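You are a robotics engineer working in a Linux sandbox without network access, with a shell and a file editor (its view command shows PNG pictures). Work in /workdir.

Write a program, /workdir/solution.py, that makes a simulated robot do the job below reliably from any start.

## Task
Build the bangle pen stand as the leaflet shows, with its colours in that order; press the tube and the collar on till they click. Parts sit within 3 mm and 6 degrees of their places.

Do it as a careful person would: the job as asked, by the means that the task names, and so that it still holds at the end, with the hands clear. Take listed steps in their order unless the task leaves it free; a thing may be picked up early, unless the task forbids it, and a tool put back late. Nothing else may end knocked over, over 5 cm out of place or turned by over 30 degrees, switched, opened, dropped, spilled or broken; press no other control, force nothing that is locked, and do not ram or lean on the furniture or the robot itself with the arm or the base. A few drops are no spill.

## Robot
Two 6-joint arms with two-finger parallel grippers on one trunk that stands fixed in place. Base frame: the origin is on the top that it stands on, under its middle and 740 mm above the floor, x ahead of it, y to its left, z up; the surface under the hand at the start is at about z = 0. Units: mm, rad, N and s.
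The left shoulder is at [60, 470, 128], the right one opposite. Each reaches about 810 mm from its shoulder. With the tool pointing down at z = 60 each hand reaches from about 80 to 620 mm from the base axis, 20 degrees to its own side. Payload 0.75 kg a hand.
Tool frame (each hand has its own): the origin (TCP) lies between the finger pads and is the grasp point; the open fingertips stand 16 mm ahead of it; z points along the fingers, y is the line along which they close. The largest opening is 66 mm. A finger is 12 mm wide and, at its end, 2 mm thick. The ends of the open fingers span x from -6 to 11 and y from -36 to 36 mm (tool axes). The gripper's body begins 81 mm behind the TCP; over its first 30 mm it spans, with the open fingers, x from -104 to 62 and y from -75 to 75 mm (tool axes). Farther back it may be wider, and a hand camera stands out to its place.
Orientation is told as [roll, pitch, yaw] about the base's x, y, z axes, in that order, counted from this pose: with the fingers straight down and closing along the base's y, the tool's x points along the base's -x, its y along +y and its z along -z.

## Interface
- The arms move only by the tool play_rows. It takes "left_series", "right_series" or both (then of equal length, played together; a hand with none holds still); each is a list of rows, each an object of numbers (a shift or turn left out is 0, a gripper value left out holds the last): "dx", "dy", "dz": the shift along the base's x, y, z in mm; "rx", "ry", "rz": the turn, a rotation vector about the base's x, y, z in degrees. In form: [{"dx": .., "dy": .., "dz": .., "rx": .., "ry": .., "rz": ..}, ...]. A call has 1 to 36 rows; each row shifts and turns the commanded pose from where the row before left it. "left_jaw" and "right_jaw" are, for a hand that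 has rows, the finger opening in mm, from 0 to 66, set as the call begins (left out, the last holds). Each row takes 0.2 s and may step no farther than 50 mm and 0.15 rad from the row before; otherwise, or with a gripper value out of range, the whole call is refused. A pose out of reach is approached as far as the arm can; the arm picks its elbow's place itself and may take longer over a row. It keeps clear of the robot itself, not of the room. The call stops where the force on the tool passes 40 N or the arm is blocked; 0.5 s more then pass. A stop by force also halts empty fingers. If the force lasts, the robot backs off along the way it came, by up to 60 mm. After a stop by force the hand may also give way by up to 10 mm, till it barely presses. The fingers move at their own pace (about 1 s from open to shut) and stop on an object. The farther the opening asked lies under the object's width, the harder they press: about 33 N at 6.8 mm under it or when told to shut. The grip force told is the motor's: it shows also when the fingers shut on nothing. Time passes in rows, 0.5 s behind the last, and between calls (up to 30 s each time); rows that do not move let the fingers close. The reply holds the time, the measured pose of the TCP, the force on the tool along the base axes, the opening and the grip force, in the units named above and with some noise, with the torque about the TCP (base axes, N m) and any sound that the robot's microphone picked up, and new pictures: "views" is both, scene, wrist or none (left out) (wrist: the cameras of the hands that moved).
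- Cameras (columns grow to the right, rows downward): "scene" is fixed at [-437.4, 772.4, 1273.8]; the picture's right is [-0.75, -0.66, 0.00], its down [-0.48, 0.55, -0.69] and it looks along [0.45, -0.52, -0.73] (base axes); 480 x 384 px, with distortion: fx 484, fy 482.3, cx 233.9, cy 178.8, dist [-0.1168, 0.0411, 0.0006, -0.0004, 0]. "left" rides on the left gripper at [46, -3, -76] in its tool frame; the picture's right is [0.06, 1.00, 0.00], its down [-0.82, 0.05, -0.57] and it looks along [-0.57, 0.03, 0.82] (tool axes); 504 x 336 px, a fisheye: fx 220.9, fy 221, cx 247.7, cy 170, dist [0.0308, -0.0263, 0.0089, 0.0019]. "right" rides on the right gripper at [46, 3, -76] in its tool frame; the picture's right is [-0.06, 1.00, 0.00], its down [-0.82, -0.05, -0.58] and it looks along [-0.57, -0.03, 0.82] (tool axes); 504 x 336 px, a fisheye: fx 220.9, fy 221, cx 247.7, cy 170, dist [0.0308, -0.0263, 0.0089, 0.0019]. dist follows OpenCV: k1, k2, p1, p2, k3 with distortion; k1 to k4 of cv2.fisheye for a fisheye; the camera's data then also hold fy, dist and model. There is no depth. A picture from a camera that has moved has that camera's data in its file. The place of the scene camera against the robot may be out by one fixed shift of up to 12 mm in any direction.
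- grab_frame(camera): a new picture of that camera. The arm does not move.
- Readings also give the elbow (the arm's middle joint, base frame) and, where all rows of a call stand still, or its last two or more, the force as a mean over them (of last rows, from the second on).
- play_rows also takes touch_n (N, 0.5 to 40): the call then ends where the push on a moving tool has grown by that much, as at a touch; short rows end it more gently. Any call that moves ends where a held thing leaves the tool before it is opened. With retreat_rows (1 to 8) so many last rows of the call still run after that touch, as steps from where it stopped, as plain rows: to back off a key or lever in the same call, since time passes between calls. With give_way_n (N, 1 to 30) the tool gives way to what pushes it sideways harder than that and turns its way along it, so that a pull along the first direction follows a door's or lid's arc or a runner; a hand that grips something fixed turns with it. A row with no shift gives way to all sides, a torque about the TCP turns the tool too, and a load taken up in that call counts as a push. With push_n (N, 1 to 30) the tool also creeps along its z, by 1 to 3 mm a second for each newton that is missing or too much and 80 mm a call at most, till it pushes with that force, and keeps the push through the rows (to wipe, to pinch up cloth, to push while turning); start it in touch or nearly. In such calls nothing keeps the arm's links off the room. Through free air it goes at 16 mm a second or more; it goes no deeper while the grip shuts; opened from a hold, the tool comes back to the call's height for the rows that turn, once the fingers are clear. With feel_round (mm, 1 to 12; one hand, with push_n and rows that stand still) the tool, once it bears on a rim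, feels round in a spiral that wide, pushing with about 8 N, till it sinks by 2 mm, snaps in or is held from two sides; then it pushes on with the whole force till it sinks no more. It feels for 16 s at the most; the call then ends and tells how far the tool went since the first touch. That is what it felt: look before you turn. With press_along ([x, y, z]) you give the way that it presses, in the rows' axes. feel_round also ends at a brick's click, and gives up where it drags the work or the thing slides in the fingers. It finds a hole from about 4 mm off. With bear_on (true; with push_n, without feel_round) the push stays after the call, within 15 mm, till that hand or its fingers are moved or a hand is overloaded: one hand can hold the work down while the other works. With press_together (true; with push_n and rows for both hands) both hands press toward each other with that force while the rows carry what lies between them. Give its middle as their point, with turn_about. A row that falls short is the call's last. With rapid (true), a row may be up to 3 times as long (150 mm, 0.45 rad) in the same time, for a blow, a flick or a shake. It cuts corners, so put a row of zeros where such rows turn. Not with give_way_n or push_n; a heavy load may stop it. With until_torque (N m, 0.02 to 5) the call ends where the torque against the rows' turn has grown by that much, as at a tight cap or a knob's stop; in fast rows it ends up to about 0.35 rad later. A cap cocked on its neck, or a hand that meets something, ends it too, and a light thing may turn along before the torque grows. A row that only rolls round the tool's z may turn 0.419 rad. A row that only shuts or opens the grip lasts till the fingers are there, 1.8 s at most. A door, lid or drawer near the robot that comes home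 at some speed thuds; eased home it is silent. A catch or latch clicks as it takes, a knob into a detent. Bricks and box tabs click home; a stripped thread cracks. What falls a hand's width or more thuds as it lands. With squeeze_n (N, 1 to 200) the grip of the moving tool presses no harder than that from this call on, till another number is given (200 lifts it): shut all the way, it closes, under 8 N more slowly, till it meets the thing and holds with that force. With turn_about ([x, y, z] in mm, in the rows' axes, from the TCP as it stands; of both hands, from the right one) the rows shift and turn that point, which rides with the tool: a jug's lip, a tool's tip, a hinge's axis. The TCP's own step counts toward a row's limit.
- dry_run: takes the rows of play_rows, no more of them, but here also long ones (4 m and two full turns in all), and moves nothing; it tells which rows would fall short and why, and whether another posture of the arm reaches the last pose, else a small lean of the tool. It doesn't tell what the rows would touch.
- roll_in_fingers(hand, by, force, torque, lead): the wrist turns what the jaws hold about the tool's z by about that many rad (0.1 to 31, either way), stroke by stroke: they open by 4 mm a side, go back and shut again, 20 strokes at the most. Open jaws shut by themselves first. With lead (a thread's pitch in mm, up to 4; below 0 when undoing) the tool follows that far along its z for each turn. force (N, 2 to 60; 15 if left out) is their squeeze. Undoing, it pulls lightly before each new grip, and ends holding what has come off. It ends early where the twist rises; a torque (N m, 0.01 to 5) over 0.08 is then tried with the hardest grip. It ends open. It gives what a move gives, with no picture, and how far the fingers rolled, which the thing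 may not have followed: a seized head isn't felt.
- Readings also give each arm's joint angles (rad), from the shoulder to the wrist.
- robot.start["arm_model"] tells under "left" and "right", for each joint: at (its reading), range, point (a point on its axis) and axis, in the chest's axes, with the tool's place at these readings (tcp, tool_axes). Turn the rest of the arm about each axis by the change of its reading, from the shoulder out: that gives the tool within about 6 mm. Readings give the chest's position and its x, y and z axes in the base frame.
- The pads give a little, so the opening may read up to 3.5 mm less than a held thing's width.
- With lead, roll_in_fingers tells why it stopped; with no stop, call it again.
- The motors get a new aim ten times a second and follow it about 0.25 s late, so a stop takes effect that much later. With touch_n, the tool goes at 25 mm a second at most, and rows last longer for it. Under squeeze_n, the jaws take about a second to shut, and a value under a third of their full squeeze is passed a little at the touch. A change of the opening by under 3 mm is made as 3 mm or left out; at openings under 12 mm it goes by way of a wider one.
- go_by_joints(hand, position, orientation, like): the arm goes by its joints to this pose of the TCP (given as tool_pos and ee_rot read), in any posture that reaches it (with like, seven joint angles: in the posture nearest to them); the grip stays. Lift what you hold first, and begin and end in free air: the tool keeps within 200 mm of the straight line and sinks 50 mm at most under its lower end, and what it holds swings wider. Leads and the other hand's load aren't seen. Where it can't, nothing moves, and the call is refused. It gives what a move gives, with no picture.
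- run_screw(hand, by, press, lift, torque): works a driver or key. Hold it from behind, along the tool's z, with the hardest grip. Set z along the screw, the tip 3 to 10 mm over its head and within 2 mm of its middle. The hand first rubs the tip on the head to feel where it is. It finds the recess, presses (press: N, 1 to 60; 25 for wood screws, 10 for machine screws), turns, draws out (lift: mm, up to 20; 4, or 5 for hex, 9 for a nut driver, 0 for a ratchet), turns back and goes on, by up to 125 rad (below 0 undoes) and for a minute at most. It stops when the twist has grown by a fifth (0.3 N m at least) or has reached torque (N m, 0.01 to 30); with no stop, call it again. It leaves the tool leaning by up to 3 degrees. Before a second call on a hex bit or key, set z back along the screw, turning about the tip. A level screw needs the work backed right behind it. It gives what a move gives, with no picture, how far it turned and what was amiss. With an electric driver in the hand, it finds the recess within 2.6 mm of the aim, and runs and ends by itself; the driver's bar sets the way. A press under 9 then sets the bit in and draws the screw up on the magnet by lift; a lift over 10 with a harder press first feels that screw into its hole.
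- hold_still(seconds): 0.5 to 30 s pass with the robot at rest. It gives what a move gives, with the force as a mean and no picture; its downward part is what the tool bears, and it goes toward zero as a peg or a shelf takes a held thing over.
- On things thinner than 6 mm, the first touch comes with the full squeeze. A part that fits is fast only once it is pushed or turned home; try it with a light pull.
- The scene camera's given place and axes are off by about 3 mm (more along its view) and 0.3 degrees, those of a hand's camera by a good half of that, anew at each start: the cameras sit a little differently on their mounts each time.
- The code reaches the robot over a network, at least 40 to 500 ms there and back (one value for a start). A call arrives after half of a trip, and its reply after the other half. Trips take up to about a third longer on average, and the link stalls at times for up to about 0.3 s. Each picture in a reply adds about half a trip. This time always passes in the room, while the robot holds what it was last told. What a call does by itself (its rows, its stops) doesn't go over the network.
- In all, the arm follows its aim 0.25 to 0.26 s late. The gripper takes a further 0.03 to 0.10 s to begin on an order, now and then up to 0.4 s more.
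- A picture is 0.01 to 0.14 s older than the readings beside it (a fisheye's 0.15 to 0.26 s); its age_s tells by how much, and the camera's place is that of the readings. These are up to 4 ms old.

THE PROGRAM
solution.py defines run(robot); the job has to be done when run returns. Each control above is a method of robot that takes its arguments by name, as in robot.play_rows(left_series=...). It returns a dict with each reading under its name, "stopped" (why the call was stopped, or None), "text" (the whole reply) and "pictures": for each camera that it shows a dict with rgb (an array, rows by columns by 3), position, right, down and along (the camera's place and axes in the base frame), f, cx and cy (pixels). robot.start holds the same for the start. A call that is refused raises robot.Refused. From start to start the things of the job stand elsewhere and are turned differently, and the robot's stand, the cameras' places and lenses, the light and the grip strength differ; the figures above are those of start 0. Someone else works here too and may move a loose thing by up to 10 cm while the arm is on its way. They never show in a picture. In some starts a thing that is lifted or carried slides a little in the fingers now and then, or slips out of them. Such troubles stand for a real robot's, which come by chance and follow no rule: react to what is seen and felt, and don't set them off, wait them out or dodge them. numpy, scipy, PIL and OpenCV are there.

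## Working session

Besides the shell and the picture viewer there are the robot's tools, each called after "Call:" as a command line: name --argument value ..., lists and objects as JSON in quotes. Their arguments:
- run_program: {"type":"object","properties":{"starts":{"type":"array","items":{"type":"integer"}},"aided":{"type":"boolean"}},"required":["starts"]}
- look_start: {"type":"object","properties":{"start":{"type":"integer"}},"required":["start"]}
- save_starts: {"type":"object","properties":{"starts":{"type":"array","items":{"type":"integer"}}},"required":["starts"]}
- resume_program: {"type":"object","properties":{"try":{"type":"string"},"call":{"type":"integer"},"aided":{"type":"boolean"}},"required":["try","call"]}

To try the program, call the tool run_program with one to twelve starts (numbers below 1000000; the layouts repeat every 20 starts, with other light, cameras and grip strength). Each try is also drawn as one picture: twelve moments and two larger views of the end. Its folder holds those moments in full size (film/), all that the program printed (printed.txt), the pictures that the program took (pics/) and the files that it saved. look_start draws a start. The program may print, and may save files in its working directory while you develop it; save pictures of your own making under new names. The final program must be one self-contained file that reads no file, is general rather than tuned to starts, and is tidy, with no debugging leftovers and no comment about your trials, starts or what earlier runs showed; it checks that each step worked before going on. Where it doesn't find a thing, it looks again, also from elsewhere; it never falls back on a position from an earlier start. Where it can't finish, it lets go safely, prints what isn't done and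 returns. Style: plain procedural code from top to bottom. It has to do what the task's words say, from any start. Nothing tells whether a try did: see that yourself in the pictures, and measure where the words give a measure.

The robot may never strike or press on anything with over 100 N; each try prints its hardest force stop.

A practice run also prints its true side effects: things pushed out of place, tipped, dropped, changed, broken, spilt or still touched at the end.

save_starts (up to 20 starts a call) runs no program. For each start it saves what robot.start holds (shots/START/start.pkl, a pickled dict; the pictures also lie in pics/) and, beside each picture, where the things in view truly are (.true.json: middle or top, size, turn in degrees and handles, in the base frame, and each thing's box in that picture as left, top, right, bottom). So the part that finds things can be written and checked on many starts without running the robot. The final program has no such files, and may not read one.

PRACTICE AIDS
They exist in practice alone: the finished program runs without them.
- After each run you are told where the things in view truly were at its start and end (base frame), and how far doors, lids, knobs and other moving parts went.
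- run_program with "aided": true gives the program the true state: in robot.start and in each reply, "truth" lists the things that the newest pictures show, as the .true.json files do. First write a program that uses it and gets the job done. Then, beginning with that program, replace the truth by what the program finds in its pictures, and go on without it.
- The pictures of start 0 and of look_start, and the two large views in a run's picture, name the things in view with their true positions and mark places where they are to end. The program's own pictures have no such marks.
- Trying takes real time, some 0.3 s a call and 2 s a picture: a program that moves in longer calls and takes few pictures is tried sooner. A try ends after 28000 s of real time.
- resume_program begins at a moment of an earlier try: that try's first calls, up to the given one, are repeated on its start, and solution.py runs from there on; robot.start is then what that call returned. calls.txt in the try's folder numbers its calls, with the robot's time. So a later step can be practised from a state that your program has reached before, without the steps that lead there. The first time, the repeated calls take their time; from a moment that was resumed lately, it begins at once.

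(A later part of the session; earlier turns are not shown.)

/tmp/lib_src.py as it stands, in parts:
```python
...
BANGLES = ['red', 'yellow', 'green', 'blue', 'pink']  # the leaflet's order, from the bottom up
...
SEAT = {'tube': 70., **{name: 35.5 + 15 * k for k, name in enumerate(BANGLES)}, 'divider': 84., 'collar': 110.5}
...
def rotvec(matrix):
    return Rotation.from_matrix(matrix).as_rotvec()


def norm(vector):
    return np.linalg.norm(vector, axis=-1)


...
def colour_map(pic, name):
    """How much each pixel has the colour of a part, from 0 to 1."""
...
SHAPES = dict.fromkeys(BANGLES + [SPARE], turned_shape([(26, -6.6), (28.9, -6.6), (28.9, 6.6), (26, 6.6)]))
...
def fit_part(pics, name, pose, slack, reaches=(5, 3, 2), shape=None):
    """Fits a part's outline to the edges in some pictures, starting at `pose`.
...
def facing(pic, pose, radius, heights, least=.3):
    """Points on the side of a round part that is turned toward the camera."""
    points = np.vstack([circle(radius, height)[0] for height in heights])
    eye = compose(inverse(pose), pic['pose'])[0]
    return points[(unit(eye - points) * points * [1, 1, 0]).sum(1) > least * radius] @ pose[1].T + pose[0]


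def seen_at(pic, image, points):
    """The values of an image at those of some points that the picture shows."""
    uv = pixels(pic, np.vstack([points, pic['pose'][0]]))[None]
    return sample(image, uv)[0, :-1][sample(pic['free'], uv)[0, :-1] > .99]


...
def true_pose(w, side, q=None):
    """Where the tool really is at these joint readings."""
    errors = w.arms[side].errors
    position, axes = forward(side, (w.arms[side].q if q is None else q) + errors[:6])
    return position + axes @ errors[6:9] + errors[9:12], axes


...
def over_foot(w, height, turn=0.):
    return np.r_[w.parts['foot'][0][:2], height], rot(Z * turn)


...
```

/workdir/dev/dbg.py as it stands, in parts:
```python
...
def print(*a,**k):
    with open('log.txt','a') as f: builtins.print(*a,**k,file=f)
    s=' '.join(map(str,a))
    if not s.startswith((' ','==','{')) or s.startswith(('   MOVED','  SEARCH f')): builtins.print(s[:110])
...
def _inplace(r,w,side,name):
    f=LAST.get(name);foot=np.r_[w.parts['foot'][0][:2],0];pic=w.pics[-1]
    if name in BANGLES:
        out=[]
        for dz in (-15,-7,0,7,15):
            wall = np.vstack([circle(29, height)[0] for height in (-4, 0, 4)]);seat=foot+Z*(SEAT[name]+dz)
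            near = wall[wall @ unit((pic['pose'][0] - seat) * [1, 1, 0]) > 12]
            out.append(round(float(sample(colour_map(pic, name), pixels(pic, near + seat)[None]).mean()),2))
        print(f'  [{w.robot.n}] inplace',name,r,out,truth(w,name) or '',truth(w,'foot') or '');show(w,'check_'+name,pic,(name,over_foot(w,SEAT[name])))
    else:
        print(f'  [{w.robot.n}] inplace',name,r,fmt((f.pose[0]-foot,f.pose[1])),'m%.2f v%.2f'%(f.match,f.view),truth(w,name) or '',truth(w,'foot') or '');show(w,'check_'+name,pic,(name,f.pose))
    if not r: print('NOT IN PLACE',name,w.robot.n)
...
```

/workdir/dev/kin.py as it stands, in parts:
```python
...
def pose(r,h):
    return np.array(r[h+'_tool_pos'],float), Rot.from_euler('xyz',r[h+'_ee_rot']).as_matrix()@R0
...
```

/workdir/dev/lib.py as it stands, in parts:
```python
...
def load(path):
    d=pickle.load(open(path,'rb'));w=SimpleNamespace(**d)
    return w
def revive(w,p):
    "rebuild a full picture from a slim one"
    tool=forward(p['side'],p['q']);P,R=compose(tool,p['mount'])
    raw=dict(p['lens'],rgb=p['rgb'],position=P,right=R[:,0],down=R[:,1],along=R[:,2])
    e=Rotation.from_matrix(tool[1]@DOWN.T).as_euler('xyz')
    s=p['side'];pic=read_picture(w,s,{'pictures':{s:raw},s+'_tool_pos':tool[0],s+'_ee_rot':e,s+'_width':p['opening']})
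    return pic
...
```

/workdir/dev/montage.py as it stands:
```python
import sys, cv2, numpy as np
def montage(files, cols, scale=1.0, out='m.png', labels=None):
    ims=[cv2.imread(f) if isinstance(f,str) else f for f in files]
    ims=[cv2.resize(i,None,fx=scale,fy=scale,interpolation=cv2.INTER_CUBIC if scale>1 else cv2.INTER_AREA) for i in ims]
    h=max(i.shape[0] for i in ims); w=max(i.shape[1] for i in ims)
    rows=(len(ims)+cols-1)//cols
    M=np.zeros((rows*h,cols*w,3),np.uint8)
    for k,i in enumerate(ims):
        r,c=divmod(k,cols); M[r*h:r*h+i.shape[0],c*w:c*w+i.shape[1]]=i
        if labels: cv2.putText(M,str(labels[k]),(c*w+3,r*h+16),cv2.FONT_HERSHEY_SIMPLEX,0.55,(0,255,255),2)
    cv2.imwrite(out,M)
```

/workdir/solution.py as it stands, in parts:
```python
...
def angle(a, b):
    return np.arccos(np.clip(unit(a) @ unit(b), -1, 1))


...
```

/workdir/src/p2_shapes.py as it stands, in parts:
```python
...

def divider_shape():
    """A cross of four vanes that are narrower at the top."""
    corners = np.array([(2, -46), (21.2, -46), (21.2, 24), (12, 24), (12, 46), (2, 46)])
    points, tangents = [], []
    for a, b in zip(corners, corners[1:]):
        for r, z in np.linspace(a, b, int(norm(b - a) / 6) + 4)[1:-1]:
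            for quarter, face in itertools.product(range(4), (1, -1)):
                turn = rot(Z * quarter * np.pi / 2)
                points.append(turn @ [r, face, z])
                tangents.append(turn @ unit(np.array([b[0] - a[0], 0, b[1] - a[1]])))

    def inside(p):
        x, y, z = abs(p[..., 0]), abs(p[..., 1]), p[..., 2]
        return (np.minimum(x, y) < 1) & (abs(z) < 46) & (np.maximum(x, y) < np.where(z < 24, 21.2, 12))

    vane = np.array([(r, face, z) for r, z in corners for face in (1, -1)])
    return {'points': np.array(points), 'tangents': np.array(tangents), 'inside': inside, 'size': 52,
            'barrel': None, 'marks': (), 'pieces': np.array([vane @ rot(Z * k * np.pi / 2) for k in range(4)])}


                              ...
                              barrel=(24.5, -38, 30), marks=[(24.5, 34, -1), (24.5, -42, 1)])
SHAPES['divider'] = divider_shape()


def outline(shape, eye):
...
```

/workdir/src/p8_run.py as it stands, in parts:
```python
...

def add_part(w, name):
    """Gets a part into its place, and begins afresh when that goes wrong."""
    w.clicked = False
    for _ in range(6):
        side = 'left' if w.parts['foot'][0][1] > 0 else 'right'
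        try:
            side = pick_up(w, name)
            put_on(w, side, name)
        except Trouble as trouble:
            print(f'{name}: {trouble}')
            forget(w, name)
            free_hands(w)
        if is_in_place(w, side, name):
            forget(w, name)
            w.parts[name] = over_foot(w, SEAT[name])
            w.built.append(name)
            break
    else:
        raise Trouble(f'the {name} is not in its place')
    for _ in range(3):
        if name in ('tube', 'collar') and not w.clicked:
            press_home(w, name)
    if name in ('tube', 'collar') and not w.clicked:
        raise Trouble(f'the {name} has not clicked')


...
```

```bash
cd /workdir && cat dev/sm.py dev/lib.py dev/res.sh dev/sheet.py && ls runs | tail -20 && ls runs/021_start101 | head -100
```

```text
import sys,glob,re
for run in sorted(glob.glob(f'/workdir/runs/{sys.argv[1]}*')):
    L=open(run+'/log.txt').read().split('\n');print('##',run.split('/')[-1],[l for l in L if l.startswith('END')])
    out=[]
    for l in L:
        m=re.search(r'checkpoint (\w+) call (\d+)',l)
        if m and '_' not in m[1]: out.append(f'\n  {m[1][:3]}@{m[2]}')
        m=re.search(r'reach (\w)\w+ \w+ lean (\d+)',l)
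        if m: out.append(m[1]+m[2])
        m=re.search(r' held .*? m([\d.]+) ',l)
        if m: out.append(m[1][1:] if m[1][0]=='0' else '1')
        m=re.search(r'inplace \w+ (\w)\w+ (.*)',l)
        if m: out.append('IN:'+m[1]+' '+re.sub(r'\.0\b|, \[[^\]]*\]\)|\(|,','',m[2]))
        m=re.search(r'press (\d+) ',l)
        if m and 'tcp' in l: out.append('P'+m[1])
        if 'heard' in l: out.append(l.split('heard:')[1].strip().upper())
        elif '!![' in l: out.append('!!'+l[5:70])
        if 'XX' in l or 'MOVED' in l or 'SEARCH f' in l: out.append('{'+l.strip()[:110]+'}')
    s=' '.join(out)
    print(s if len(sys.argv)>2 else '\n'.join(l[:400] for l in s.split('\n') if re.search(r'\{|!!|IN:F|THUD',l) or l.count(' .')>(9 if 'tub' in l else 5)))
import sys,pickle,glob,time,os
src=''.join(open(f).read() for f in sorted(glob.glob('/workdir/src/p*.py')))
open('/tmp/lib_src.py','w').write(src)
exec(compile(src,'/tmp/lib_src.py','exec'))
from montage import montage
np.set_printoptions(precision=2,suppress=True,linewidth=190)
def truth_of(L):
    T={}
    for t in L:
        for n in list(COLOURS):
            if (n+' silk' in t['name']) or (n in('tube','divider','collar','foot') and n in t['name']): T[n]=t
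    return T
def true_pos(t): return np.array([t['centre'][0],t['centre'][1],(sum(t['foot_top_z'])/2+t['centre'][2])/2],float)
def draw(pic,items,scale=2,crop=None):
    im=cv2.resize(np.ascontiguousarray(pic['rgb'][:,:,::-1].astype(np.uint8)),None,fx=scale,fy=scale,interpolation=cv2.INTER_CUBIC)
    for it in items:
        name,pose=it[:2];col=it[2] if len(it)>2 else (0,255,0)
        sh=SHAPES[name] if isinstance(name,str) else name
        P=outline(sh,compose(inverse(pose),pic['pose'])[0])[0]
        for u in pixels(pic,P@pose[1].T+pose[0]): cv2.circle(im,tuple(np.round(((u+.5)*scale-.5)*16).astype(int)),10,col,-1,cv2.LINE_AA,4)
    if crop is not None:
        u=(pixels(pic,crop[0])*scale).astype(int);r=int(crop[1]*scale)
        im=np.pad(im,((r+400,r+400),(r+400,r+400),(0,0)))[u[1]+400:u[1]+400+2*r,u[0]+400:u[0]+400+2*r]
    return im[::-1,::-1].copy()
def load(path):
    d=pickle.load(open(path,'rb'));w=SimpleNamespace(**d)
    return w
def revive(w,p):
    "rebuild a full picture from a slim one"
    tool=forward(p['side'],p['q']);P,R=compose(tool,p['mount'])
    raw=dict(p['lens'],rgb=p['rgb'],position=P,right=R[:,0],down=R[:,1],along=R[:,2])
    e=Rotation.from_matrix(tool[1]@DOWN.T).as_euler('xyz')
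    s=p['side'];pic=read_picture(w,s,{'pictures':{s:raw},s+'_tool_pos':tool[0],s+'_ee_rot':e,s+'_width':p['opening']})
    return pic
def crop(pic,centre,r,scale,pts=(),cols=((0,255,0),(0,0,255),(255,0,0),(0,255,255))):
    u=pixels(pic,centre).round().astype(int)
    im=np.pad(pic['rgb'][:,:,::-1].astype(np.uint8),((200,200),(200,200),(0,0)))[u[1]+200-r:u[1]+200+r,u[0]+200-r:u[0]+200+r]
    im=cv2.resize(np.ascontiguousarray(im),None,fx=scale,fy=scale,interpolation=cv2.INTER_CUBIC)
    for P,c in zip(pts,cols):
        for v in pixels(pic,P): cv2.circle(im,tuple(np.round(((v-u+r+.5)*scale-.5)*16).astype(int)),18,c,-1,cv2.LINE_AA,4)
    return im[::-1,::-1].copy()
#!/bin/bash
# res.sh RUN TAG : builds solution.py that continues from a checkpoint (TAG = part name)
cd /workdir
R=$(ls -d runs/$1* | head -1)
cat src/p*.py dev/dbg.py > solution.py
cat >> solution.py <<F
def run(robot):
    w=restore(robot,'/workdir/$R/ck_$2.pkl')
    try:
        for name in ['tube']+BANGLES+['divider','collar']:
            if name not in w.built:
                add_part(w,name)
                if '$3'=='one': break
        for side in SIDES: park(w,side)
    finally: dump(w);print('END calls',w.robot.n,'t',w.reply['clock'],'built',len(w.built))
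F
grep "checkpoint $2 " $R/log.txt; echo $R
import cv2,glob,sys,numpy as np
run=glob.glob(f'/workdir/runs/{sys.argv[1]}*')[0]
fs=sorted(glob.glob(run+'/v[0-9]*.jpg'))
sel=[f for f in fs if any(a in f.split('/')[-1] for a in sys.argv[2:])][-12:] if len(sys.argv)>2 else fs[-12:]
ims=[]
for f in sel:
    im=cv2.imread(f)[90:,210:-210].copy();cv2.putText(im,f.split('/')[-1],(5,20),0,.7,(0,255,255),2);ims.append(im)
c=min(len(ims),3 if len(ims)<=6 else 4)
while len(ims)%c: ims.append(ims[0]*0)
im=np.vstack([np.hstack(ims[k:k+c]) for k in range(0,len(ims),c)])
if im.shape[1]>1900: im=cv2.resize(im,None,fx=1900/im.shape[1],fy=1900/im.shape[1],interpolation=cv2.INTER_AREA)
cv2.imwrite('/workdir/m.png',im)
013_start102
013_start103
013_start104
014_start102
014_start103
015_start100
016_start100
017_start100
018_start100
019_start101
019_start102
019_start103
019_start104
019_start105
019_start106
020_start106
021_start101
021_start102
021_start103
021_start106
calls.txt
ck_put_tube.pkl
ck_tube.pkl
film
film.png
log.pkl
log.txt
pics
printed.txt
solution.py
v019_see_tube.jpg
v021_see_tube.jpg
v028_held_tube.jpg
v031_held_tube.jpg
v044_held_tube.jpg
v047_held_tube.jpg
v050_held_tube.jpg
v060_held_tube.jpg
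v064_check_tube.jpg
v070_see_tube.jpg
v072_see_tube.jpg
v078_held_tube.jpg
v080_held_tube.jpg
v084_held_tube.jpg
v089_held_tube.jpg
v094_check_tube.jpg
v099_see_tube.jpg
v102_see_tube.jpg
v104_see_tube.jpg
v113_held_tube.jpg
v115_held_tube.jpg
v120_held_tube.jpg
v126_held_tube.jpg
v130_check_tube.jpg
v140_see_tube.jpg
v142_see_tube.jpg
v152_held_tube.jpg
v154_held_tube.jpg
v161_held_tube.jpg
v168_held_tube.jpg
v172_check_tube.jpg
v178_see_tube.jpg
v180_see_tube.jpg
v186_held_tube.jpg
v188_held_tube.jpg
v191_held_tube.jpg
v198_held_tube.jpg
v202_check_tube.jpg
v212_see_tube.jpg
v214_see_tube.jpg
v221_held_tube.jpg
v223_held_tube.jpg
v226_held_tube.jpg
v232_held_tube.jpg
v236_check_tube.jpg
```

```bash
cd /workdir && grep -h inplace runs/021_start*/log.txt | cut -c1-260; python3 dev/sheet.py 021_start103 check_ ; ls runs/021_start10{2,3,6} | grep check
```

```text
  [64] inplace tube False [ 0.3  2.6 67.1] [-0.9  0.2  8.3] m0.83 v0.99 ([203.0, 40.0, 71.0], 0, 161.0, [29.0, 113.0]) ([203.0, 40.0, 25.0], 0, -90.0, [12.0, 38.0])
  [94] inplace tube False [ 0.4  2.  67.2] [-0.8  0.2  6.2] m0.80 v0.99 ([203.0, 39.0, 71.0], 0, 162.0, [29.0, 113.0]) ([203.0, 40.0, 25.0], 0, -90.0, [12.0, 38.0])
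  [130] inplace tube False [ 0.3  2.4 67.3] [-0.8  0.2  7.5] m0.78 v0.99 ([203.0, 40.0, 71.0], 0, 161.0, [29.0, 113.0]) ([203.0, 40.0, 25.0], 0, -90.0, [12.0, 38.0])
  [172] inplace tube False [ 0.6  2.7 66.2] [-1.2  0.2  6.4] m0.69 v0.99 ([203.0, 39.0, 71.0], 0, 161.0, [29.0, 113.0]) ([203.0, 40.0, 25.0], 0, -90.0, [12.0, 38.0])
  [202] inplace tube False [ 1.1  1.8 67.8] [-0.8  0.3  8.3] m0.74 v0.99 ([203.0, 39.0, 71.0], 0, 159.0, [29.0, 113.0]) ([203.0, 40.0, 25.0], 0, -90.0, [12.0, 38.0])
  [236] inplace tube False [ 0.9  2.7 66.4] [-1.1  0.2  7.5] m0.61 v0.99 ([203.0, 40.0, 71.0], 0, 158.0, [29.0, 113.0]) ([203.0, 40.0, 25.0], 0, -90.0, [12.0, 38.0])
  [72] inplace tube True [ 1.   1.1 69.2] [-0.3  0.3 -0.5] m0.89 v0.99 ([303.0, 40.0, 71.0], 0, -179.0, [29.0, 113.0]) ([303.0, 40.0, 25.0], 0, -90.0, [12.0, 38.0])
  [128] inplace red True [0.06, 0.57, 0.96, 0.95, 0.49] ([303.0, 39.0, 36.0], 0, -112.0, [28.0, 43.0]) ([303.0, 40.0, 25.0], 0, -90.0, [12.0, 38.0])
  [162] inplace yellow True [0.0, 0.09, 0.57, 0.9, 0.49] ([304.0, 40.0, 51.0], 0, -139.0, [43.0, 58.0]) ([304.0, 39.0, 25.0], 0, -90.0, [12.0, 38.0])
  [196] inplace green True [0.0, 0.07, 0.59, 0.93, 0.41] ([303.0, 39.0, 66.0], 0, -88.0, [58.0, 73.0]) ([304.0, 39.0, 25.0], 0, -90.0, [12.0, 38.0])
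  [227] inplace blue True [0.0, 0.15, 0.64, 0.96, 0.56] ([305.0, 39.0, 81.0], 0, -34.0, [73.0, 88.0]) ([304.0, 39.0, 25.0], 0, -90.0, [12.0, 38.0])
  [259] inplace pink True [0.0, 0.31, 0.85, 0.96, 0.41] ([303.0, 40.0, 96.0], 0, 115.0, [88.0, 103.0]) ([304.0, 39.0, 25.0], 0, -90.0, [12.0, 38.0])
  [295] inplace divider False [ 0.9 -3.8 82. ] [-1.   1.1 -2. ] m0.39 v0.99 ([304.0, 39.0, 84.0], 0, -91.0, [38.0, 130.0]) ([303.0, 38.0, 25.0], 0, -89.0, [12.0, 38.0])
  [303] inplace divider False [ 1.4 -2.5 81.4] [1.6 0.7 0.5] m0.37 v0.99 ([304.0, 39.0, 84.0], 0, -91.0, [38.0, 130.0]) ([303.0, 38.0, 25.0], 0, -89.0, [12.0, 38.0])
  [383] inplace divider False [ 1.6 -3.2 81.3] [0.9 0.5 0.3] m0.36 v0.99 ([304.0, 39.0, 84.0], 0, -91.0, [38.0, 130.0]) ([303.0, 38.0, 25.0], 0, -89.0, [12.0, 38.0])
  [389] inplace divider False [ 1.6 -2.5 81.8] [0.4 0.2 0. ] m0.35 v0.99 ([304.0, 39.0, 84.0], 0, -91.0, [38.0, 130.0]) ([303.0, 38.0, 25.0], 0, -89.0, [12.0, 38.0])
  [468] inplace divider False [ 1.8 -2.2 81.5] [0.8 0.4 0.9] m0.38 v0.99 ([304.0, 39.0, 84.0], 0, -91.0, [38.0, 130.0]) ([303.0, 38.0, 25.0], 0, -89.0, [12.0, 38.0])
  [474] inplace divider False [ 0.2 -1.6 82.4] [ 0.   1.7 -0.1] m0.40 v0.99 ([304.0, 39.0, 84.0], 0, -91.0, [38.0, 130.0]) ([303.0, 38.0, 25.0], 0, -89.0, [12.0, 38.0])
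  [62] inplace tube False [ 1.2  1.3 68.9] [-0.4  0.4 -6.8] m0.79 v0.99 ([303.0, -60.0, 71.0], 0, 65.0, [29.0, 113.0]) ([303.0, -60.0, 25.0], 0, -90.0, [12.0, 38.0])
  [99] inplace tube True [ 1.2  1.  69.2] [-0.2  0.4 -5. ] m0.90 v0.99 ([303.0, -60.0, 71.0], 0, 65.0, [29.0, 113.0]) ([303.0, -60.0, 25.0], 0, -90.0, [12.0, 38.0])
  [148] inplace red True [0.04, 0.37, 0.77, 0.95, 0.59] ([302.0, -62.0, 36.0], 0, -99.0, [28.0, 43.0]) ([302.0, -61.0, 25.0], 0, -89.0, [12.0, 38.0])
  [184] inplace yellow True [0.0, 0.48, 0.96, 0.74, 0.2] ([302.0, -61.0, 51.0], 0, 166.0, [43.0, 58.0]) ([303.0, -61.0, 25.0], 0, -89.0, [12.0, 38.0])
  [217] inplace green False [0.0, 0.06, 0.51, 0.89, 0.44] ([304.0, -60.0, 66.0], 0, -69.0, [58.0, 73.0]) ([303.0, -61.0, 25.0], 0, -89.0, [12.0, 38.0])
  [285] inplace green False [0.0, 0.05, 0.49, 0.88, 0.42] ([304.0, -60.0, 66.0], 0, -69.0, [58.0, 73.0]) ([303.0, -61.0, 25.0], 0, -89.0, [12.0, 38.0])
  [353] inplace green False [0.0, 0.04, 0.48, 0.89, 0.43] ([304.0, -60.0, 66.0], 0, -69.0, [58.0, 73.0]) ([303.0, -61.0, 25.0], 0, -89.0, [12.0, 38.0])
  [421] inplace green False [0.0, 0.02, 0.47, 0.89, 0.43] ([304.0, -60.0, 66.0], 0, -69.0, [58.0, 73.0]) ([303.0, -61.0, 25.0], 0, -89.0, [12.0, 38.0])
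  [489] inplace green False [0.0, 0.03, 0.47, 0.9, 0.47] ([304.0, -60.0, 66.0], 0, -69.0, [58.0, 73.0]) ([303.0, -61.0, 25.0], 0, -89.0, [12.0, 38.0])
  [557] inplace green False [0.0, 0.03, 0.46, 0.88, 0.46] ([304.0, -60.0, 66.0], 0, -69.0, [58.0, 73.0]) ([303.0, -61.0, 25.0], 0, -89.0, [12.0, 38.0])
  [64] inplace tube True [-0.4  1.  69. ] [-0.2 -0.3  3.4] m0.80 v0.99 ([303.0, 40.0, 71.0], 0, -92.0, [29.0, 113.0]) ([303.0, 40.0, 25.0], 0, -90.0, [12.0, 38.0])
  [116] inplace red True [0.11, 0.68, 0.98, 0.93, 0.43] ([304.0, 41.0, 36.0], 0, 109.0, [28.0, 43.0]) ([303.0, 41.0, 25.0], 0, -90.0, [12.0, 38.0])
  [154] inplace yellow True [0.0, 0.34, 0.87, 0.71, 0.2] ([303.0, 41.0, 51.0], 0, -33.0, [43.0, 58.0]) ([303.0, 41.0, 25.0], 0, -90.0, [12.0, 38.0])
  [187] inplace green True [0.0, 0.0, 0.38, 0.85, 0.52] ([304.0, 41.0, 66.0], 0, -81.0, [58.0, 73.0]) ([303.0, 41.0, 25.0], 0, -90.0, [12.0, 38.0])
  [217] inplace blue True [0.0, 0.19, 0.72, 0.98, 0.64] ([304.0, 41.0, 81.0], 0, -57.0, [73.0, 88.0]) ([304.0, 41.0, 25.0], 0, -90.0, [12.0, 38.0])
  [250] inplace pink True [0.02, 0.41, 0.86, 0.79, 0.29] ([304.0, 41.0, 96.0], 0, 35.0, [88.0, 103.0]) ([304.0, 41.0, 25.0], 0, -90.0, [12.0, 38.0])
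  [290] inplace divider False [ 1.1  2.4 82. ] [-2.5 -0.2 -1.2] m0.41 v0.99 ([304.0, 43.0, 84.0], 0, 91.0, [38.0, 130.0]) ([304.0, 41.0, 25.0], 0, -91.0, [12.0, 38.0])
  [307] inplace divider False [ 1.6  0.6 82.2] [-1.4 -0.6  0.4] m0.43 v0.99 ([304.0, 43.0, 84.0], 0, 91.0, [38.0, 130.0]) ([304.0, 41.0, 25.0], 0, -91.0, [12.0, 38.0])
  [311] inplace divider False [ 1.5  0.4 81.9] [-1.1 -1.   2.1] m0.40 v0.99 ([304.0, 43.0, 84.0], 0, 91.0, [38.0, 130.0]) ([304.0, 41.0, 25.0], 0, -91.0, [12.0, 38.0])
  [317] inplace divider False [ 0.8  0.7 80.9] [0.1 0.7 0.6] m0.40 v0.99 ([304.0, 43.0, 84.0], 0, 91.0, [38.0, 130.0]) ([304.0, 41.0, 25.0], 0, -91.0, [12.0, 38.0])
  [323] inplace divider False [ 0.9  1.2 81.3] [0.6 0.1 2.8] m0.40 v0.99 ([304.0, 43.0, 84.0], 0, 91.0, [38.0, 130.0]) ([304.0, 41.0, 25.0], 0, -91.0, [12.0, 38.0])
  [327] inplace divider False [ 0.8  0.3 81.6] [-0.1 -0.4  1.4] m0.40 v0.99 ([304.0, 43.0, 84.0], 0, 91.0, [38.0, 130.0]) ([304.0, 41.0, 25.0], 0, -91.0, [12.0, 38.0])
v072_check_tube.jpg
v128_check_red.jpg
v162_check_yellow.jpg
v196_check_green.jpg
v227_check_blue.jpg
v259_check_pink.jpg
v295_check_divider.jpg
v303_check_divider.jpg
v383_check_divider.jpg
v389_check_divider.jpg
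v468_check_divider.jpg
v474_check_divider.jpg
v062_check_tube.jpg
v099_check_tube.jpg
v148_check_red.jpg
v184_check_yellow.jpg
v217_check_green.jpg
v285_check_green.jpg
v353_check_green.jpg
v421_check_green.jpg
v489_check_green.jpg
v557_check_green.jpg
v064_check_tube.jpg
v116_check_red.jpg
v154_check_yellow.jpg
v187_check_green.jpg
v217_check_blue.jpg
v250_check_pink.jpg
v290_check_divider.jpg
v307_check_divider.jpg
v311_check_divider.jpg
v317_check_divider.jpg
v323_check_divider.jpg
v327_check_divider.jpg
```

View /workdir/m.png

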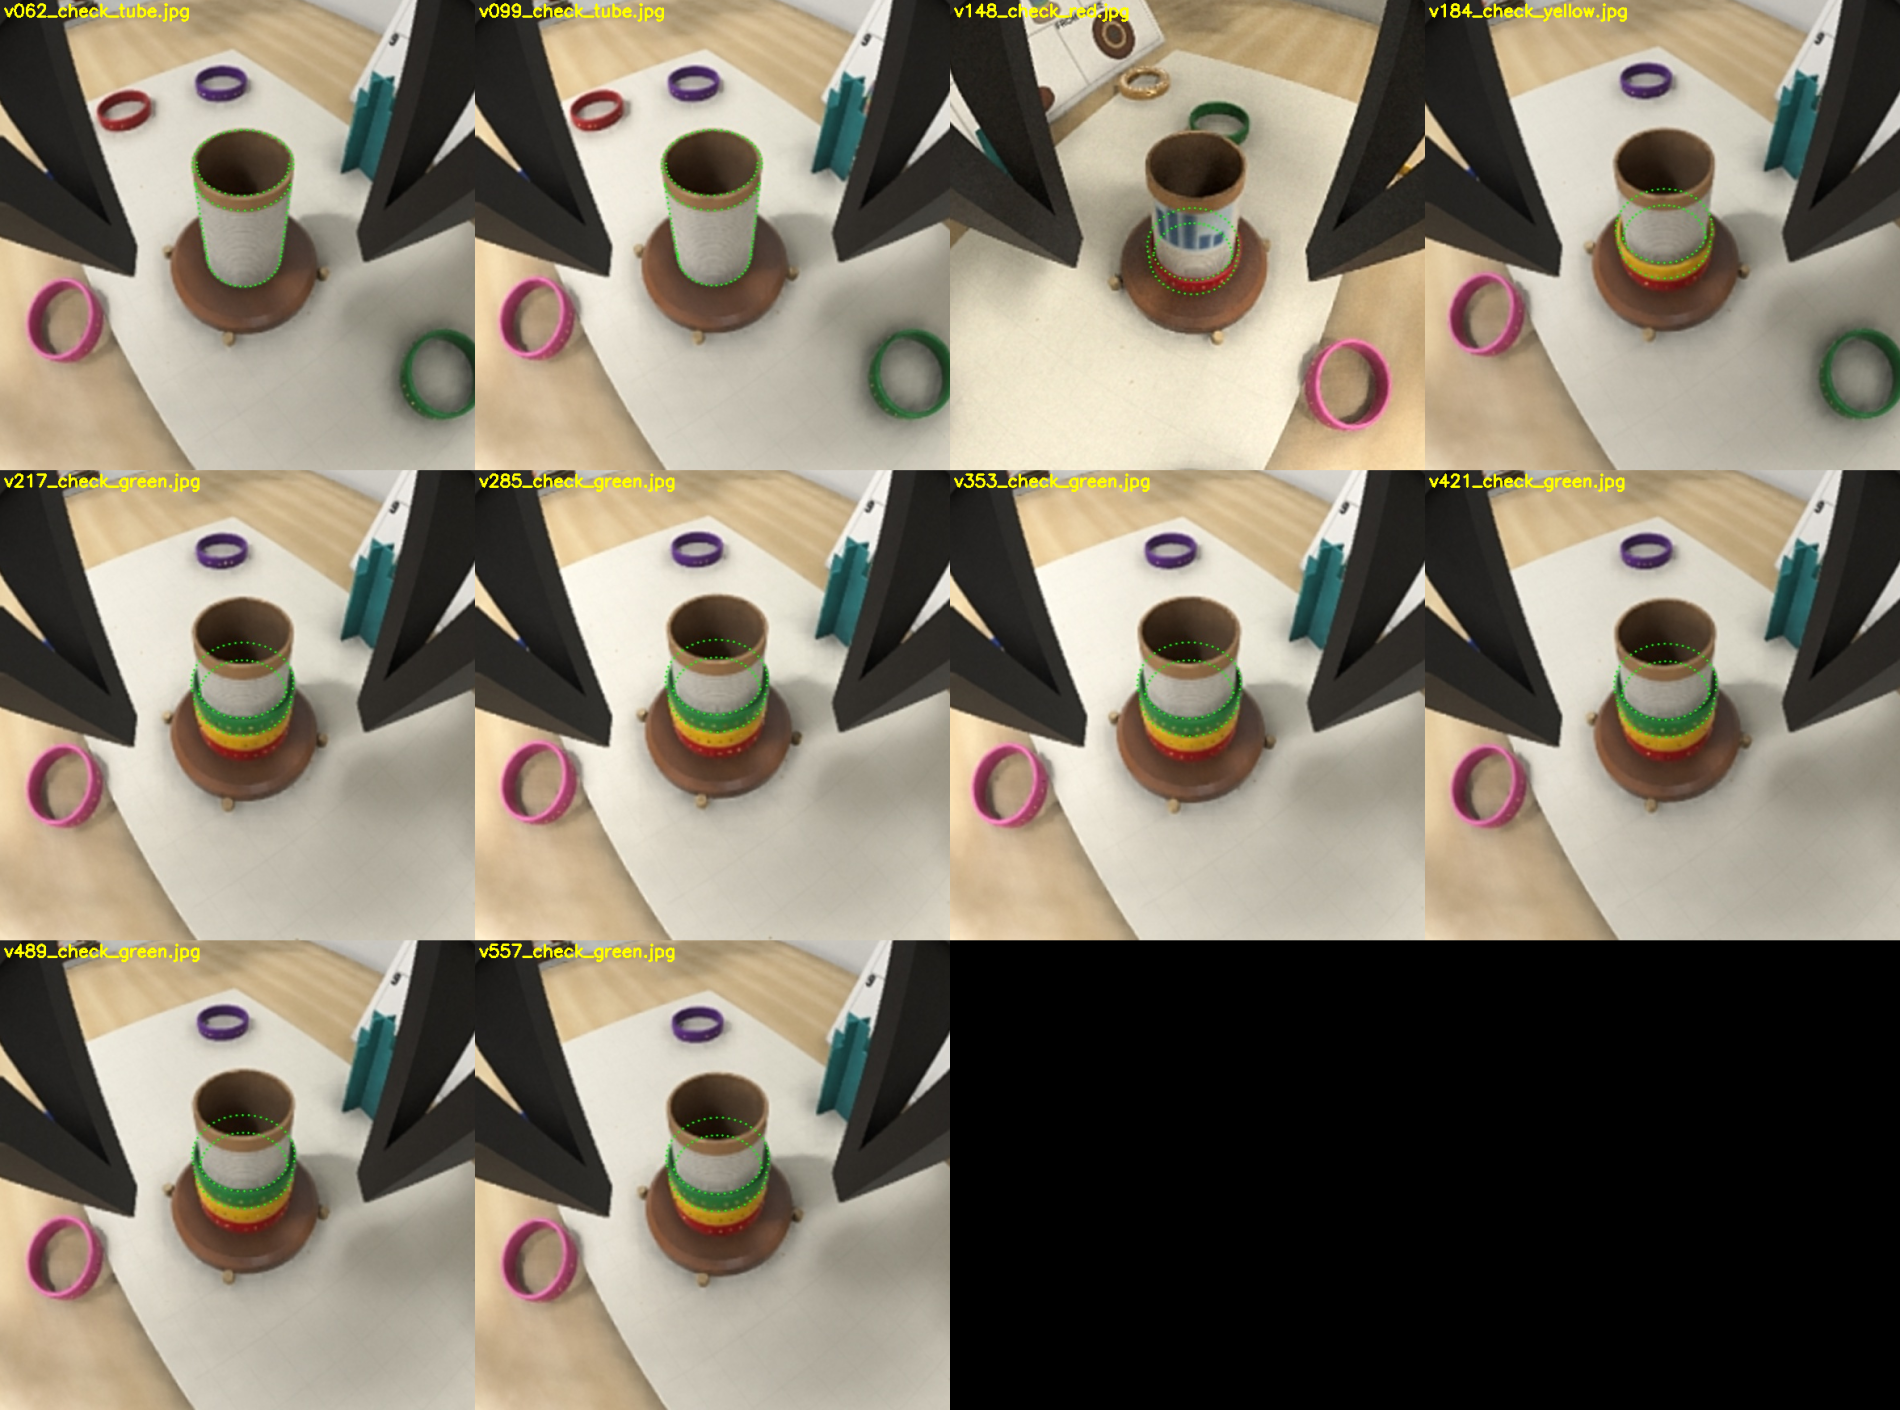

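```bash
cd /workdir && cat > dev/s15.py <<'E'
from lib import *
for run in sys.argv[1:]:
  for d in sorted(glob.glob(f'/workdir/runs/{run}*')):
    w=load(d+'/log.pkl')
    foot=w.parts['foot'][0]
    print(d)
    last=None
    for k,p in enumerate(w.pics):
        tcp=true_pose(w,p['side'],p['q'])[0]
        if k<16 or abs(tcp[2]-160)>6 or abs(norm((tcp-foot)[:2])-70)>6: continue
        pic=revive(w,p);pic['pose']=p['pose']
        out=[]
        for name in BANGLES:
            seat=over_foot(w,SEAT[name])
            out.append(round(float(seen_at(pic, colour_map(pic, name), facing(pic, seat, 28, (1, 4, 7), .2)).mean()),2))
        s=''
        for name in ('tube','divider','collar'):
            seat=over_foot(w,SEAT[name]);sh=SHAPES[name]
            if name=='divider':
                top=sh['points'][:,2]>20;sh=dict(sh,points=sh['points'][top],tangents=sh['tangents'][top])
            f=fit_part([pic], name, seat, [2, 2, 4, .03, .03, .1], (6, 3, 2),sh)
            s+=f' | {name[:3]} m{f.match:.2f} {np.round(f.pose[0]-seat[0],1)} {np.round(np.degrees(rotvec(f.pose[1])),0)}'
        if last!=np.round(out,0).tolist() or 'all' in os.environ: print(k,out,s)
        last=np.round(out,0).tolist()
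E
cd dev && all=1 python3 s15.py 021_start102 021_start106 | cut -c1-200; python3 s15.py 021_start103
```

```text
/workdir/runs/021_start102
28 [0.0, 0.0, 0.0, 0.12, 0.0]  | tub m0.90 [ 0.8  1.9 -0.4] [-0.  0. -0.] | div m0.00 [0. 0. 0.] [0. 0. 0.] | col m0.00 [0. 0. 0.] [0. 0. 0.]
36 [0.96, 0.0, 0.0, 0.0, 0.0]  | tub m0.74 [ 1.7 -1.2 -3.3] [-1. -2. -3.] | div m0.00 [0. 0. 0.] [0. 0. 0.] | col m0.00 [0. 0. 0.] [0. 0. 0.]
43 [0.4, 0.97, 0.0, 0.0, 0.0]  | tub m0.70 [ 2.  -1.2 -1.7] [-1. -1. -1.] | div m0.00 [0. 0. 0.] [0. 0. 0.] | col m0.00 [0. 0. 0.] [0. 0. 0.]
50 [0.63, 0.74, 0.98, 0.11, 0.0]  | tub m0.66 [ 2.5  1.7 -1.7] [ 1. -1. -1.] | div m0.00 [0. 0. 0.] [0. 0. 0.] | col m0.00 [0. 0. 0.] [0. 0. 0.]
57 [0.5, 0.55, 0.57, 1.0, 0.0]  | tub m0.68 [ 1.5 -1.1 -1.4] [-1. -1. -0.] | div m0.00 [0. 0. 0.] [0. 0. 0.] | col m0.13 [-0.7 -1.2  3.3] [-1.  0. -0.]
64 [0.63, 0.75, 0.71, 0.62, 0.99]  | tub m0.62 [ 2.3  1.5 -1.6] [ 1. -1. -0.] | div m0.00 [0. 0. 0.] [0. 0. 0.] | col m0.20 [-1.9  1.9 -3.5] [-4.  3. -5.]
71 [0.34, 0.54, 0.43, 0.41, 1.0]  | tub m0.59 [ 0.7 -1.9 -1.3] [-1. -1. -3.] | div m0.93 [ 1.6 -2.3 -0.9] [-2. -1. -0.] | col m0.05 [ 1.2  0.1 -0.8] [-0.  1.  1.]
75 [0.4, 0.59, 0.49, 0.44, 0.99]  | tub m0.61 [ 1.5 -2.1 -1.6] [-1. -2. -1.] | div m0.86 [ 1.5 -2.4 -0.8] [-2. -0.  0.] | col m0.11 [ 0.9  1.8 -1.1] [ 0.  1. -0.]
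105 [0.41, 0.57, 0.5, 0.45, 0.99]  | tub m0.64 [ 0.8 -2.1 -1. ] [-1. -1. -1.] | div m0.89 [ 1.4 -2.5 -1.3] [-1.  0. -0.] | col m0.07 [-0.6  0.3  0. ] [-0. -0.  0.]
108 [0.39, 0.55, 0.51, 0.46, 0.99]  | tub m0.62 [ 1.1 -1.9 -1.4] [-1. -1. -0.] | div m0.89 [ 1.3 -2.1 -0.6] [-2. -0. -0.] | col m0.10 [ 2.8  0.6 -2.6] [-1. -0.  5.]
138 [0.42, 0.58, 0.51, 0.45, 0.99]  | tub m0.62 [ 1.5 -2.3 -1.5] [-1. -1. -1.] | div m0.85 [ 1.1 -2.  -0.8] [-1.  0.  0.] | col m0.07 [ 1.1  0.3 -0.5] [-0.  0.  1.]
141 [0.39, 0.55, 0.5, 0.46, 0.99]  | tub m0.58 [ 1.7 -2.4 -2.1] [-1. -2. -3.] | div m0.90 [ 0.8 -2.1 -0.5] [-2.  0. -0.] | col m0.11 [ 0.9  1.7 -2.7] [-2.  0. -0.]
/workdir/runs/021_start106
26 [0.0, 0.0, 0.0, 0.04, 0.0]  | tub m0.80 [-0.4  1.4 -2.5] [-0. -0. -4.] | div m0.00 [0. 0. 0.] [0. 0. 0.] | col m0.08 [ 2.4 -0.1 -0.9] [-1. -1. -4.]
34 [0.99, 0.0, 0.0, 0.0, 0.0]  | tub m0.75 [ 1.  -1.4 -3.1] [-1. -2. -2.] | div m0.00 [0. 0. 0.] [0. 0. 0.] | col m0.13 [1.6 0.5 1.1] [-0. -2. -1.]
41 [0.24, 0.88, 0.0, 0.0, 0.0]  | tub m0.59 [ 1.  -1.6 -3.4] [-1. -1. -2.] | div m0.00 [0. 0. 0.] [0. 0. 0.] | col m0.14 [0.8 0.  1.4] [-0. -1.  0.]
48 [0.62, 0.73, 0.95, 0.03, 0.0]  | tub m0.75 [ 0.5  2.4 -2.1] [ 1. -2.  4.] | div m0.00 [0. 0. 0.] [0. 0. 0.] | col m0.15 [2.1 0.5 0.9] [-1. -2. -3.]
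55 [0.69, 0.79, 0.62, 1.0, 0.0]  | tub m0.62 [ 1.2  2.3 -1.5] [ 2. -2.  1.] | div m0.00 [0. 0. 0.] [0. 0. 0.] | col m0.13 [0.5 0.9 3.4] [ 1. -1.  1.]
62 [0.25, 0.49, 0.51, 0.33, 0.99]  | tub m0.63 [ 1.5 -1.2 -2.7] [-1. -1. -1.] | div m0.00 [0. 0. 0.] [0. 0. 0.] | col m0.10 [-1.2 -1.3  1.5] [-0. -1.  1.]
69 [0.75, 0.87, 0.63, 0.72, 0.95]  | tub m0.66 [ 1.6  2.6 -1.6] [ 1. -2. -1.] | div m0.81 [-0.2  2.9 -0.8] [ 0.  0. -1.] | col m0.14 [ 1.3 -0.3 -1.3] [ 0. -1. -4.]
76 [0.15, 0.35, 0.35, 0.39, 0.99]  | tub m0.60 [ 1.  -0.2 -2.1] [-1. -1. -2.] | div m0.92 [ 1.  -0.1 -1.9] [-2. -0.  0.] | col m0.11 [ 0.9 -0.2  0. ] [ 0. -1. -2.]
78 [0.13, 0.35, 0.36, 0.38, 0.99]  | tub m0.65 [ 1.3 -0.6 -2.8] [-1. -1. -1.] | div m0.91 [ 1.2 -0.6 -2.2] [-2. -1.  1.] | col m0.07 [ 0.1 -0.1 -1. ] [-0.  1. -0.]
81 [0.11, 0.34, 0.3, 0.34, 0.98]  | tub m0.63 [ 0.8 -0.2 -2.6] [-1. -1. -1.] | div m0.90 [ 0.4 -0.3 -2.3] [-2.  0.  0.] | col m0.14 [ 1.6 -1.5 -1.7] [ 0. -0.  4.]
84 [0.12, 0.33, 0.33, 0.35, 0.98]  | tub m0.58 [ 1.2 -0.4 -2.6] [-1. -1. -0.] | div m0.86 [ 1.   0.2 -1.8] [-2. -1.  1.] | col m0.16 [ 1.1 -1.1 -1.4] [-0. -2. -7.]
86 [0.16, 0.37, 0.39, 0.4, 0.99]  | tub m0.63 [ 1.  -0.2 -1.9] [-1. -2. -1.] | div m0.90 [ 0.7 -0.2 -1.6] [-2. -1.  1.] | col m0.19 [ 1.3 -0.8 -0.9] [-0. -2. -6.]
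/workdir/runs/021_start103
26 [0.0, 0.0, 0.0, 0.0, 0.0]  | tub m0.97 [0.6 0.8 0.1] [-0.  0. -2.] | div m0.00 [0. 0. 0.] [0. 0. 0.] | col m0.00 [0. 0. 0.] [0. 0. 0.]
44 [0.99, 0.0, 0.0, 0.18, 0.0]  | tub m0.59 [ 1.3 -3.2 -2.7] [-1. -1. -3.] | div m0.00 [0. 0. 0.] [0. 0. 0.] | col m0.15 [ 2.1 -0.1  2.3] [ 0. -1. -2.]
51 [0.16, 0.93, 0.0, 0.0, 0.0]  | tub m0.74 [ 1.6  1.  -2.1] [ 1. -0. -5.] | div m0.00 [0. 0. 0.] [0. 0. 0.] | col m0.14 [-0.4  1.2  2. ] [ 2.  1. -2.]
58 [0.18, 0.76, 0.96, 0.0, 0.0]  | tub m0.70 [ 1.2  0.9 -1.4] [ 1. -1. -5.] | div m0.00 [0. 0. 0.] [0. 0. 0.] | col m0.13 [-1.2  1.6  2.2] [ 1.  1. -1.]
```

```bash
cd /workdir && python3 - <<'E'
import re
p='src/p8_run.py';s=open(p).read()
a=s.index("    if name in BANGLES:\n        return seen_at");b=s.index("def add_part")
s=s[:a]+'''    if name in BANGLES:
        colours = seen_at(pic, colour_map(pic, name), facing(pic, seat, 28, (1, 4, 7), .2))
        return colours.sum() > .5 * len(colours)
    fit = fit_part([pic], name, seat, [2, 2, 4, .03, .03, .1], (6, 3, 2), DIVIDER_TOP if name == 'divider' else None)
    turn = norm(rotvec(fit.pose[1])) if name == 'divider' else angle(fit.pose[1][:, 2], Z)
    return fit.match > .45 and norm(fit.pose[0] - seat[0]) < 7 and turn < .12


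'''+s[b:]
open(p,'w').write(s)
p='src/p2_shapes.py';s=open(p).read()
s=s.replace('''def divider_shape():
    """A cross of four vanes that are narrower at the top."""''','''def divider_shape(lowest=-50):
    """A cross of four vanes that are narrower at the top, with its edges above some height."""''')
s=s.replace('''            for quarter, face in itertools.product(range(4), (1, -1)):
''','''            for quarter, face in itertools.product(range(4), (1, -1)) if z > lowest else ():
''')
s=s.replace("SHAPES['divider'] = divider_shape()\n","SHAPES['divider'] = divider_shape()\nDIVIDER_TOP = divider_shape(20)\n")
open(p,'w').write(s)
p='dev/dbg.py';s=open(p).read()
a=s.index("        out=[]\n        for dz in");b=s.index("        print(f'  [{w.robot.n}] inplace',name,r,out")
s=s[:a]+"        out='%.2f'%seen_at(pic, colour_map(pic, name), facing(pic, over_foot(w,SEAT[name]), 28, (1, 4, 7), .2)).mean()\n"+s[b:]
open(p,'w').write(s)
E
cat src/p*.py dev/dbg.py > solution.py && python3 -c "import solution; print(len(solution.DIVIDER_TOP['points']))"
```

```text
88
```

Call:
run_program --starts '[113]' --aided true

```text
start 113: the program ran to its end; ended at 613 s after 325 calls; force stops 0; side effects: none; picture: runs/022_start113/film.png
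truly, at the start (base frame, mm): red silk bangle middle [303.0, 260.0, 20.0], turned -90.0 degrees; yellow silk bangle middle [225.0, -63.0, 20.0], turned -70.0 degrees; green silk bangle middle [348.0, -91.0, 20.0], turned 83.0 degrees; blue silk bangle middle [181.0, 139.0, 14.0], turned 12.0 degrees; pink silk bangle middle [165.0, 29.0, 8.0], turned 1.0 degrees; card divider middle [441.0, 147.0, 58.0], turned -74.0 degrees; card tube middle [392.0, 76.0, 37.0], turned -179.0 degrees; pearl collar middle [457.0, -129.0, 18.0], turned 135.0 degrees; purple silk bangle middle [413.0, 240.0, 20.0], turned -90.0 degrees; round foot middle [303.0, 40.0, 25.0], turned -90.0 degrees; cream work board middle [343.0, 40.0, 10.0], turned -90.0 degrees; pen stand leaflet middle [613.0, 40.0, 133.0], turned -90.0 degrees; thin bangle middle [356.0, 720.0, 18.0], turned -90.0 degrees
truly, at the end (base frame, mm): red silk bangle middle [305.0, 41.0, 36.0], turned -110.0 degrees; yellow silk bangle middle [303.0, 42.0, 51.0], turned -61.0 degrees; green silk bangle middle [304.0, 41.0, 66.0], turned 92.0 degrees; blue silk bangle middle [303.0, 40.0, 81.0], turned 42.0 degrees; pink silk bangle middle [303.0, 41.0, 96.0], turned -9.0 degrees; card divider middle [303.0, 41.0, 84.0], turned -92.0 degrees; card tube middle [303.0, 41.0, 70.0], turned 114.0 degrees; pearl collar middle [303.0, 41.0, 110.0], turned 157.0 degrees; purple silk bangle middle [413.0, 240.0, 20.0], turned -90.0 degrees; round foot middle [303.0, 41.0, 25.0], turned -91.0 degrees; cream work board middle [343.0, 40.0, 10.0], turned -90.0 degrees; thin bangle middle [258.0, 720.0, 18.0], turned -90.0 degrees; thin bangle middle [356.0, 720.0, 18.0], turned -90.0 degrees; bangle rest middle [258.0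, 720.0, 8.0], turned -90.0 degrees
END calls 325 t 612.7 built 9
```

```bash
cd /workdir && python3 dev/sm.py 022 all
```

```text
## 022_start113 ['END calls 325 t 612.7 built 9']

  tub@17 l89 .82 .83 .91 .92 .94 .95 IN:T [ 0.5  1.4 69.5] [-0.3 -0.4  1.1] m0.88 v0.99 [304 40 71] 0 115 [303 41 25] 0 -90 SNAP P8 
  red@76 l0 .90 .81 .85 .61 IN:T 1.00 [304 40 36] 0 -110 [303 40 25] 0 -90 
  yel@111 l0 .63 .65 .69 .57 IN:T 0.88 [303 41 51] 0 -60 [303 41 25] 0 -90 
  gre@149 r7 .79 .74 .75 .60 IN:T 0.97 [304 41 66] 0 92 [303 41 25] 0 -90 
  blu@182 l0 .80 .85 .79 .62 IN:T 1.00 [303 40 81] 0 42 [303 41 25] 0 -90 
  pin@215 l0 .82 .81 .73 .60 IN:T 1.00 [304 40 96] 0 -8 [304 40 25] 0 -90 
  div@245 l0 .73 .96 .96 .84 IN:T [ 0.8  0.1 82.6] [0.5 1.  1.7] m0.87 v0.96 [304 41 84] 0 -91 [304 40 25] 0 -90 
  col@277 r7 .69 .91 .89 .77 IN:T [ -0.5   0.2 111.2] [-0.1 -0.5 -0. ] m0.81 v0.99 [303 41 111] 0 157 [304 41 25] 0 -91 P8 P16 SNAP P24
```

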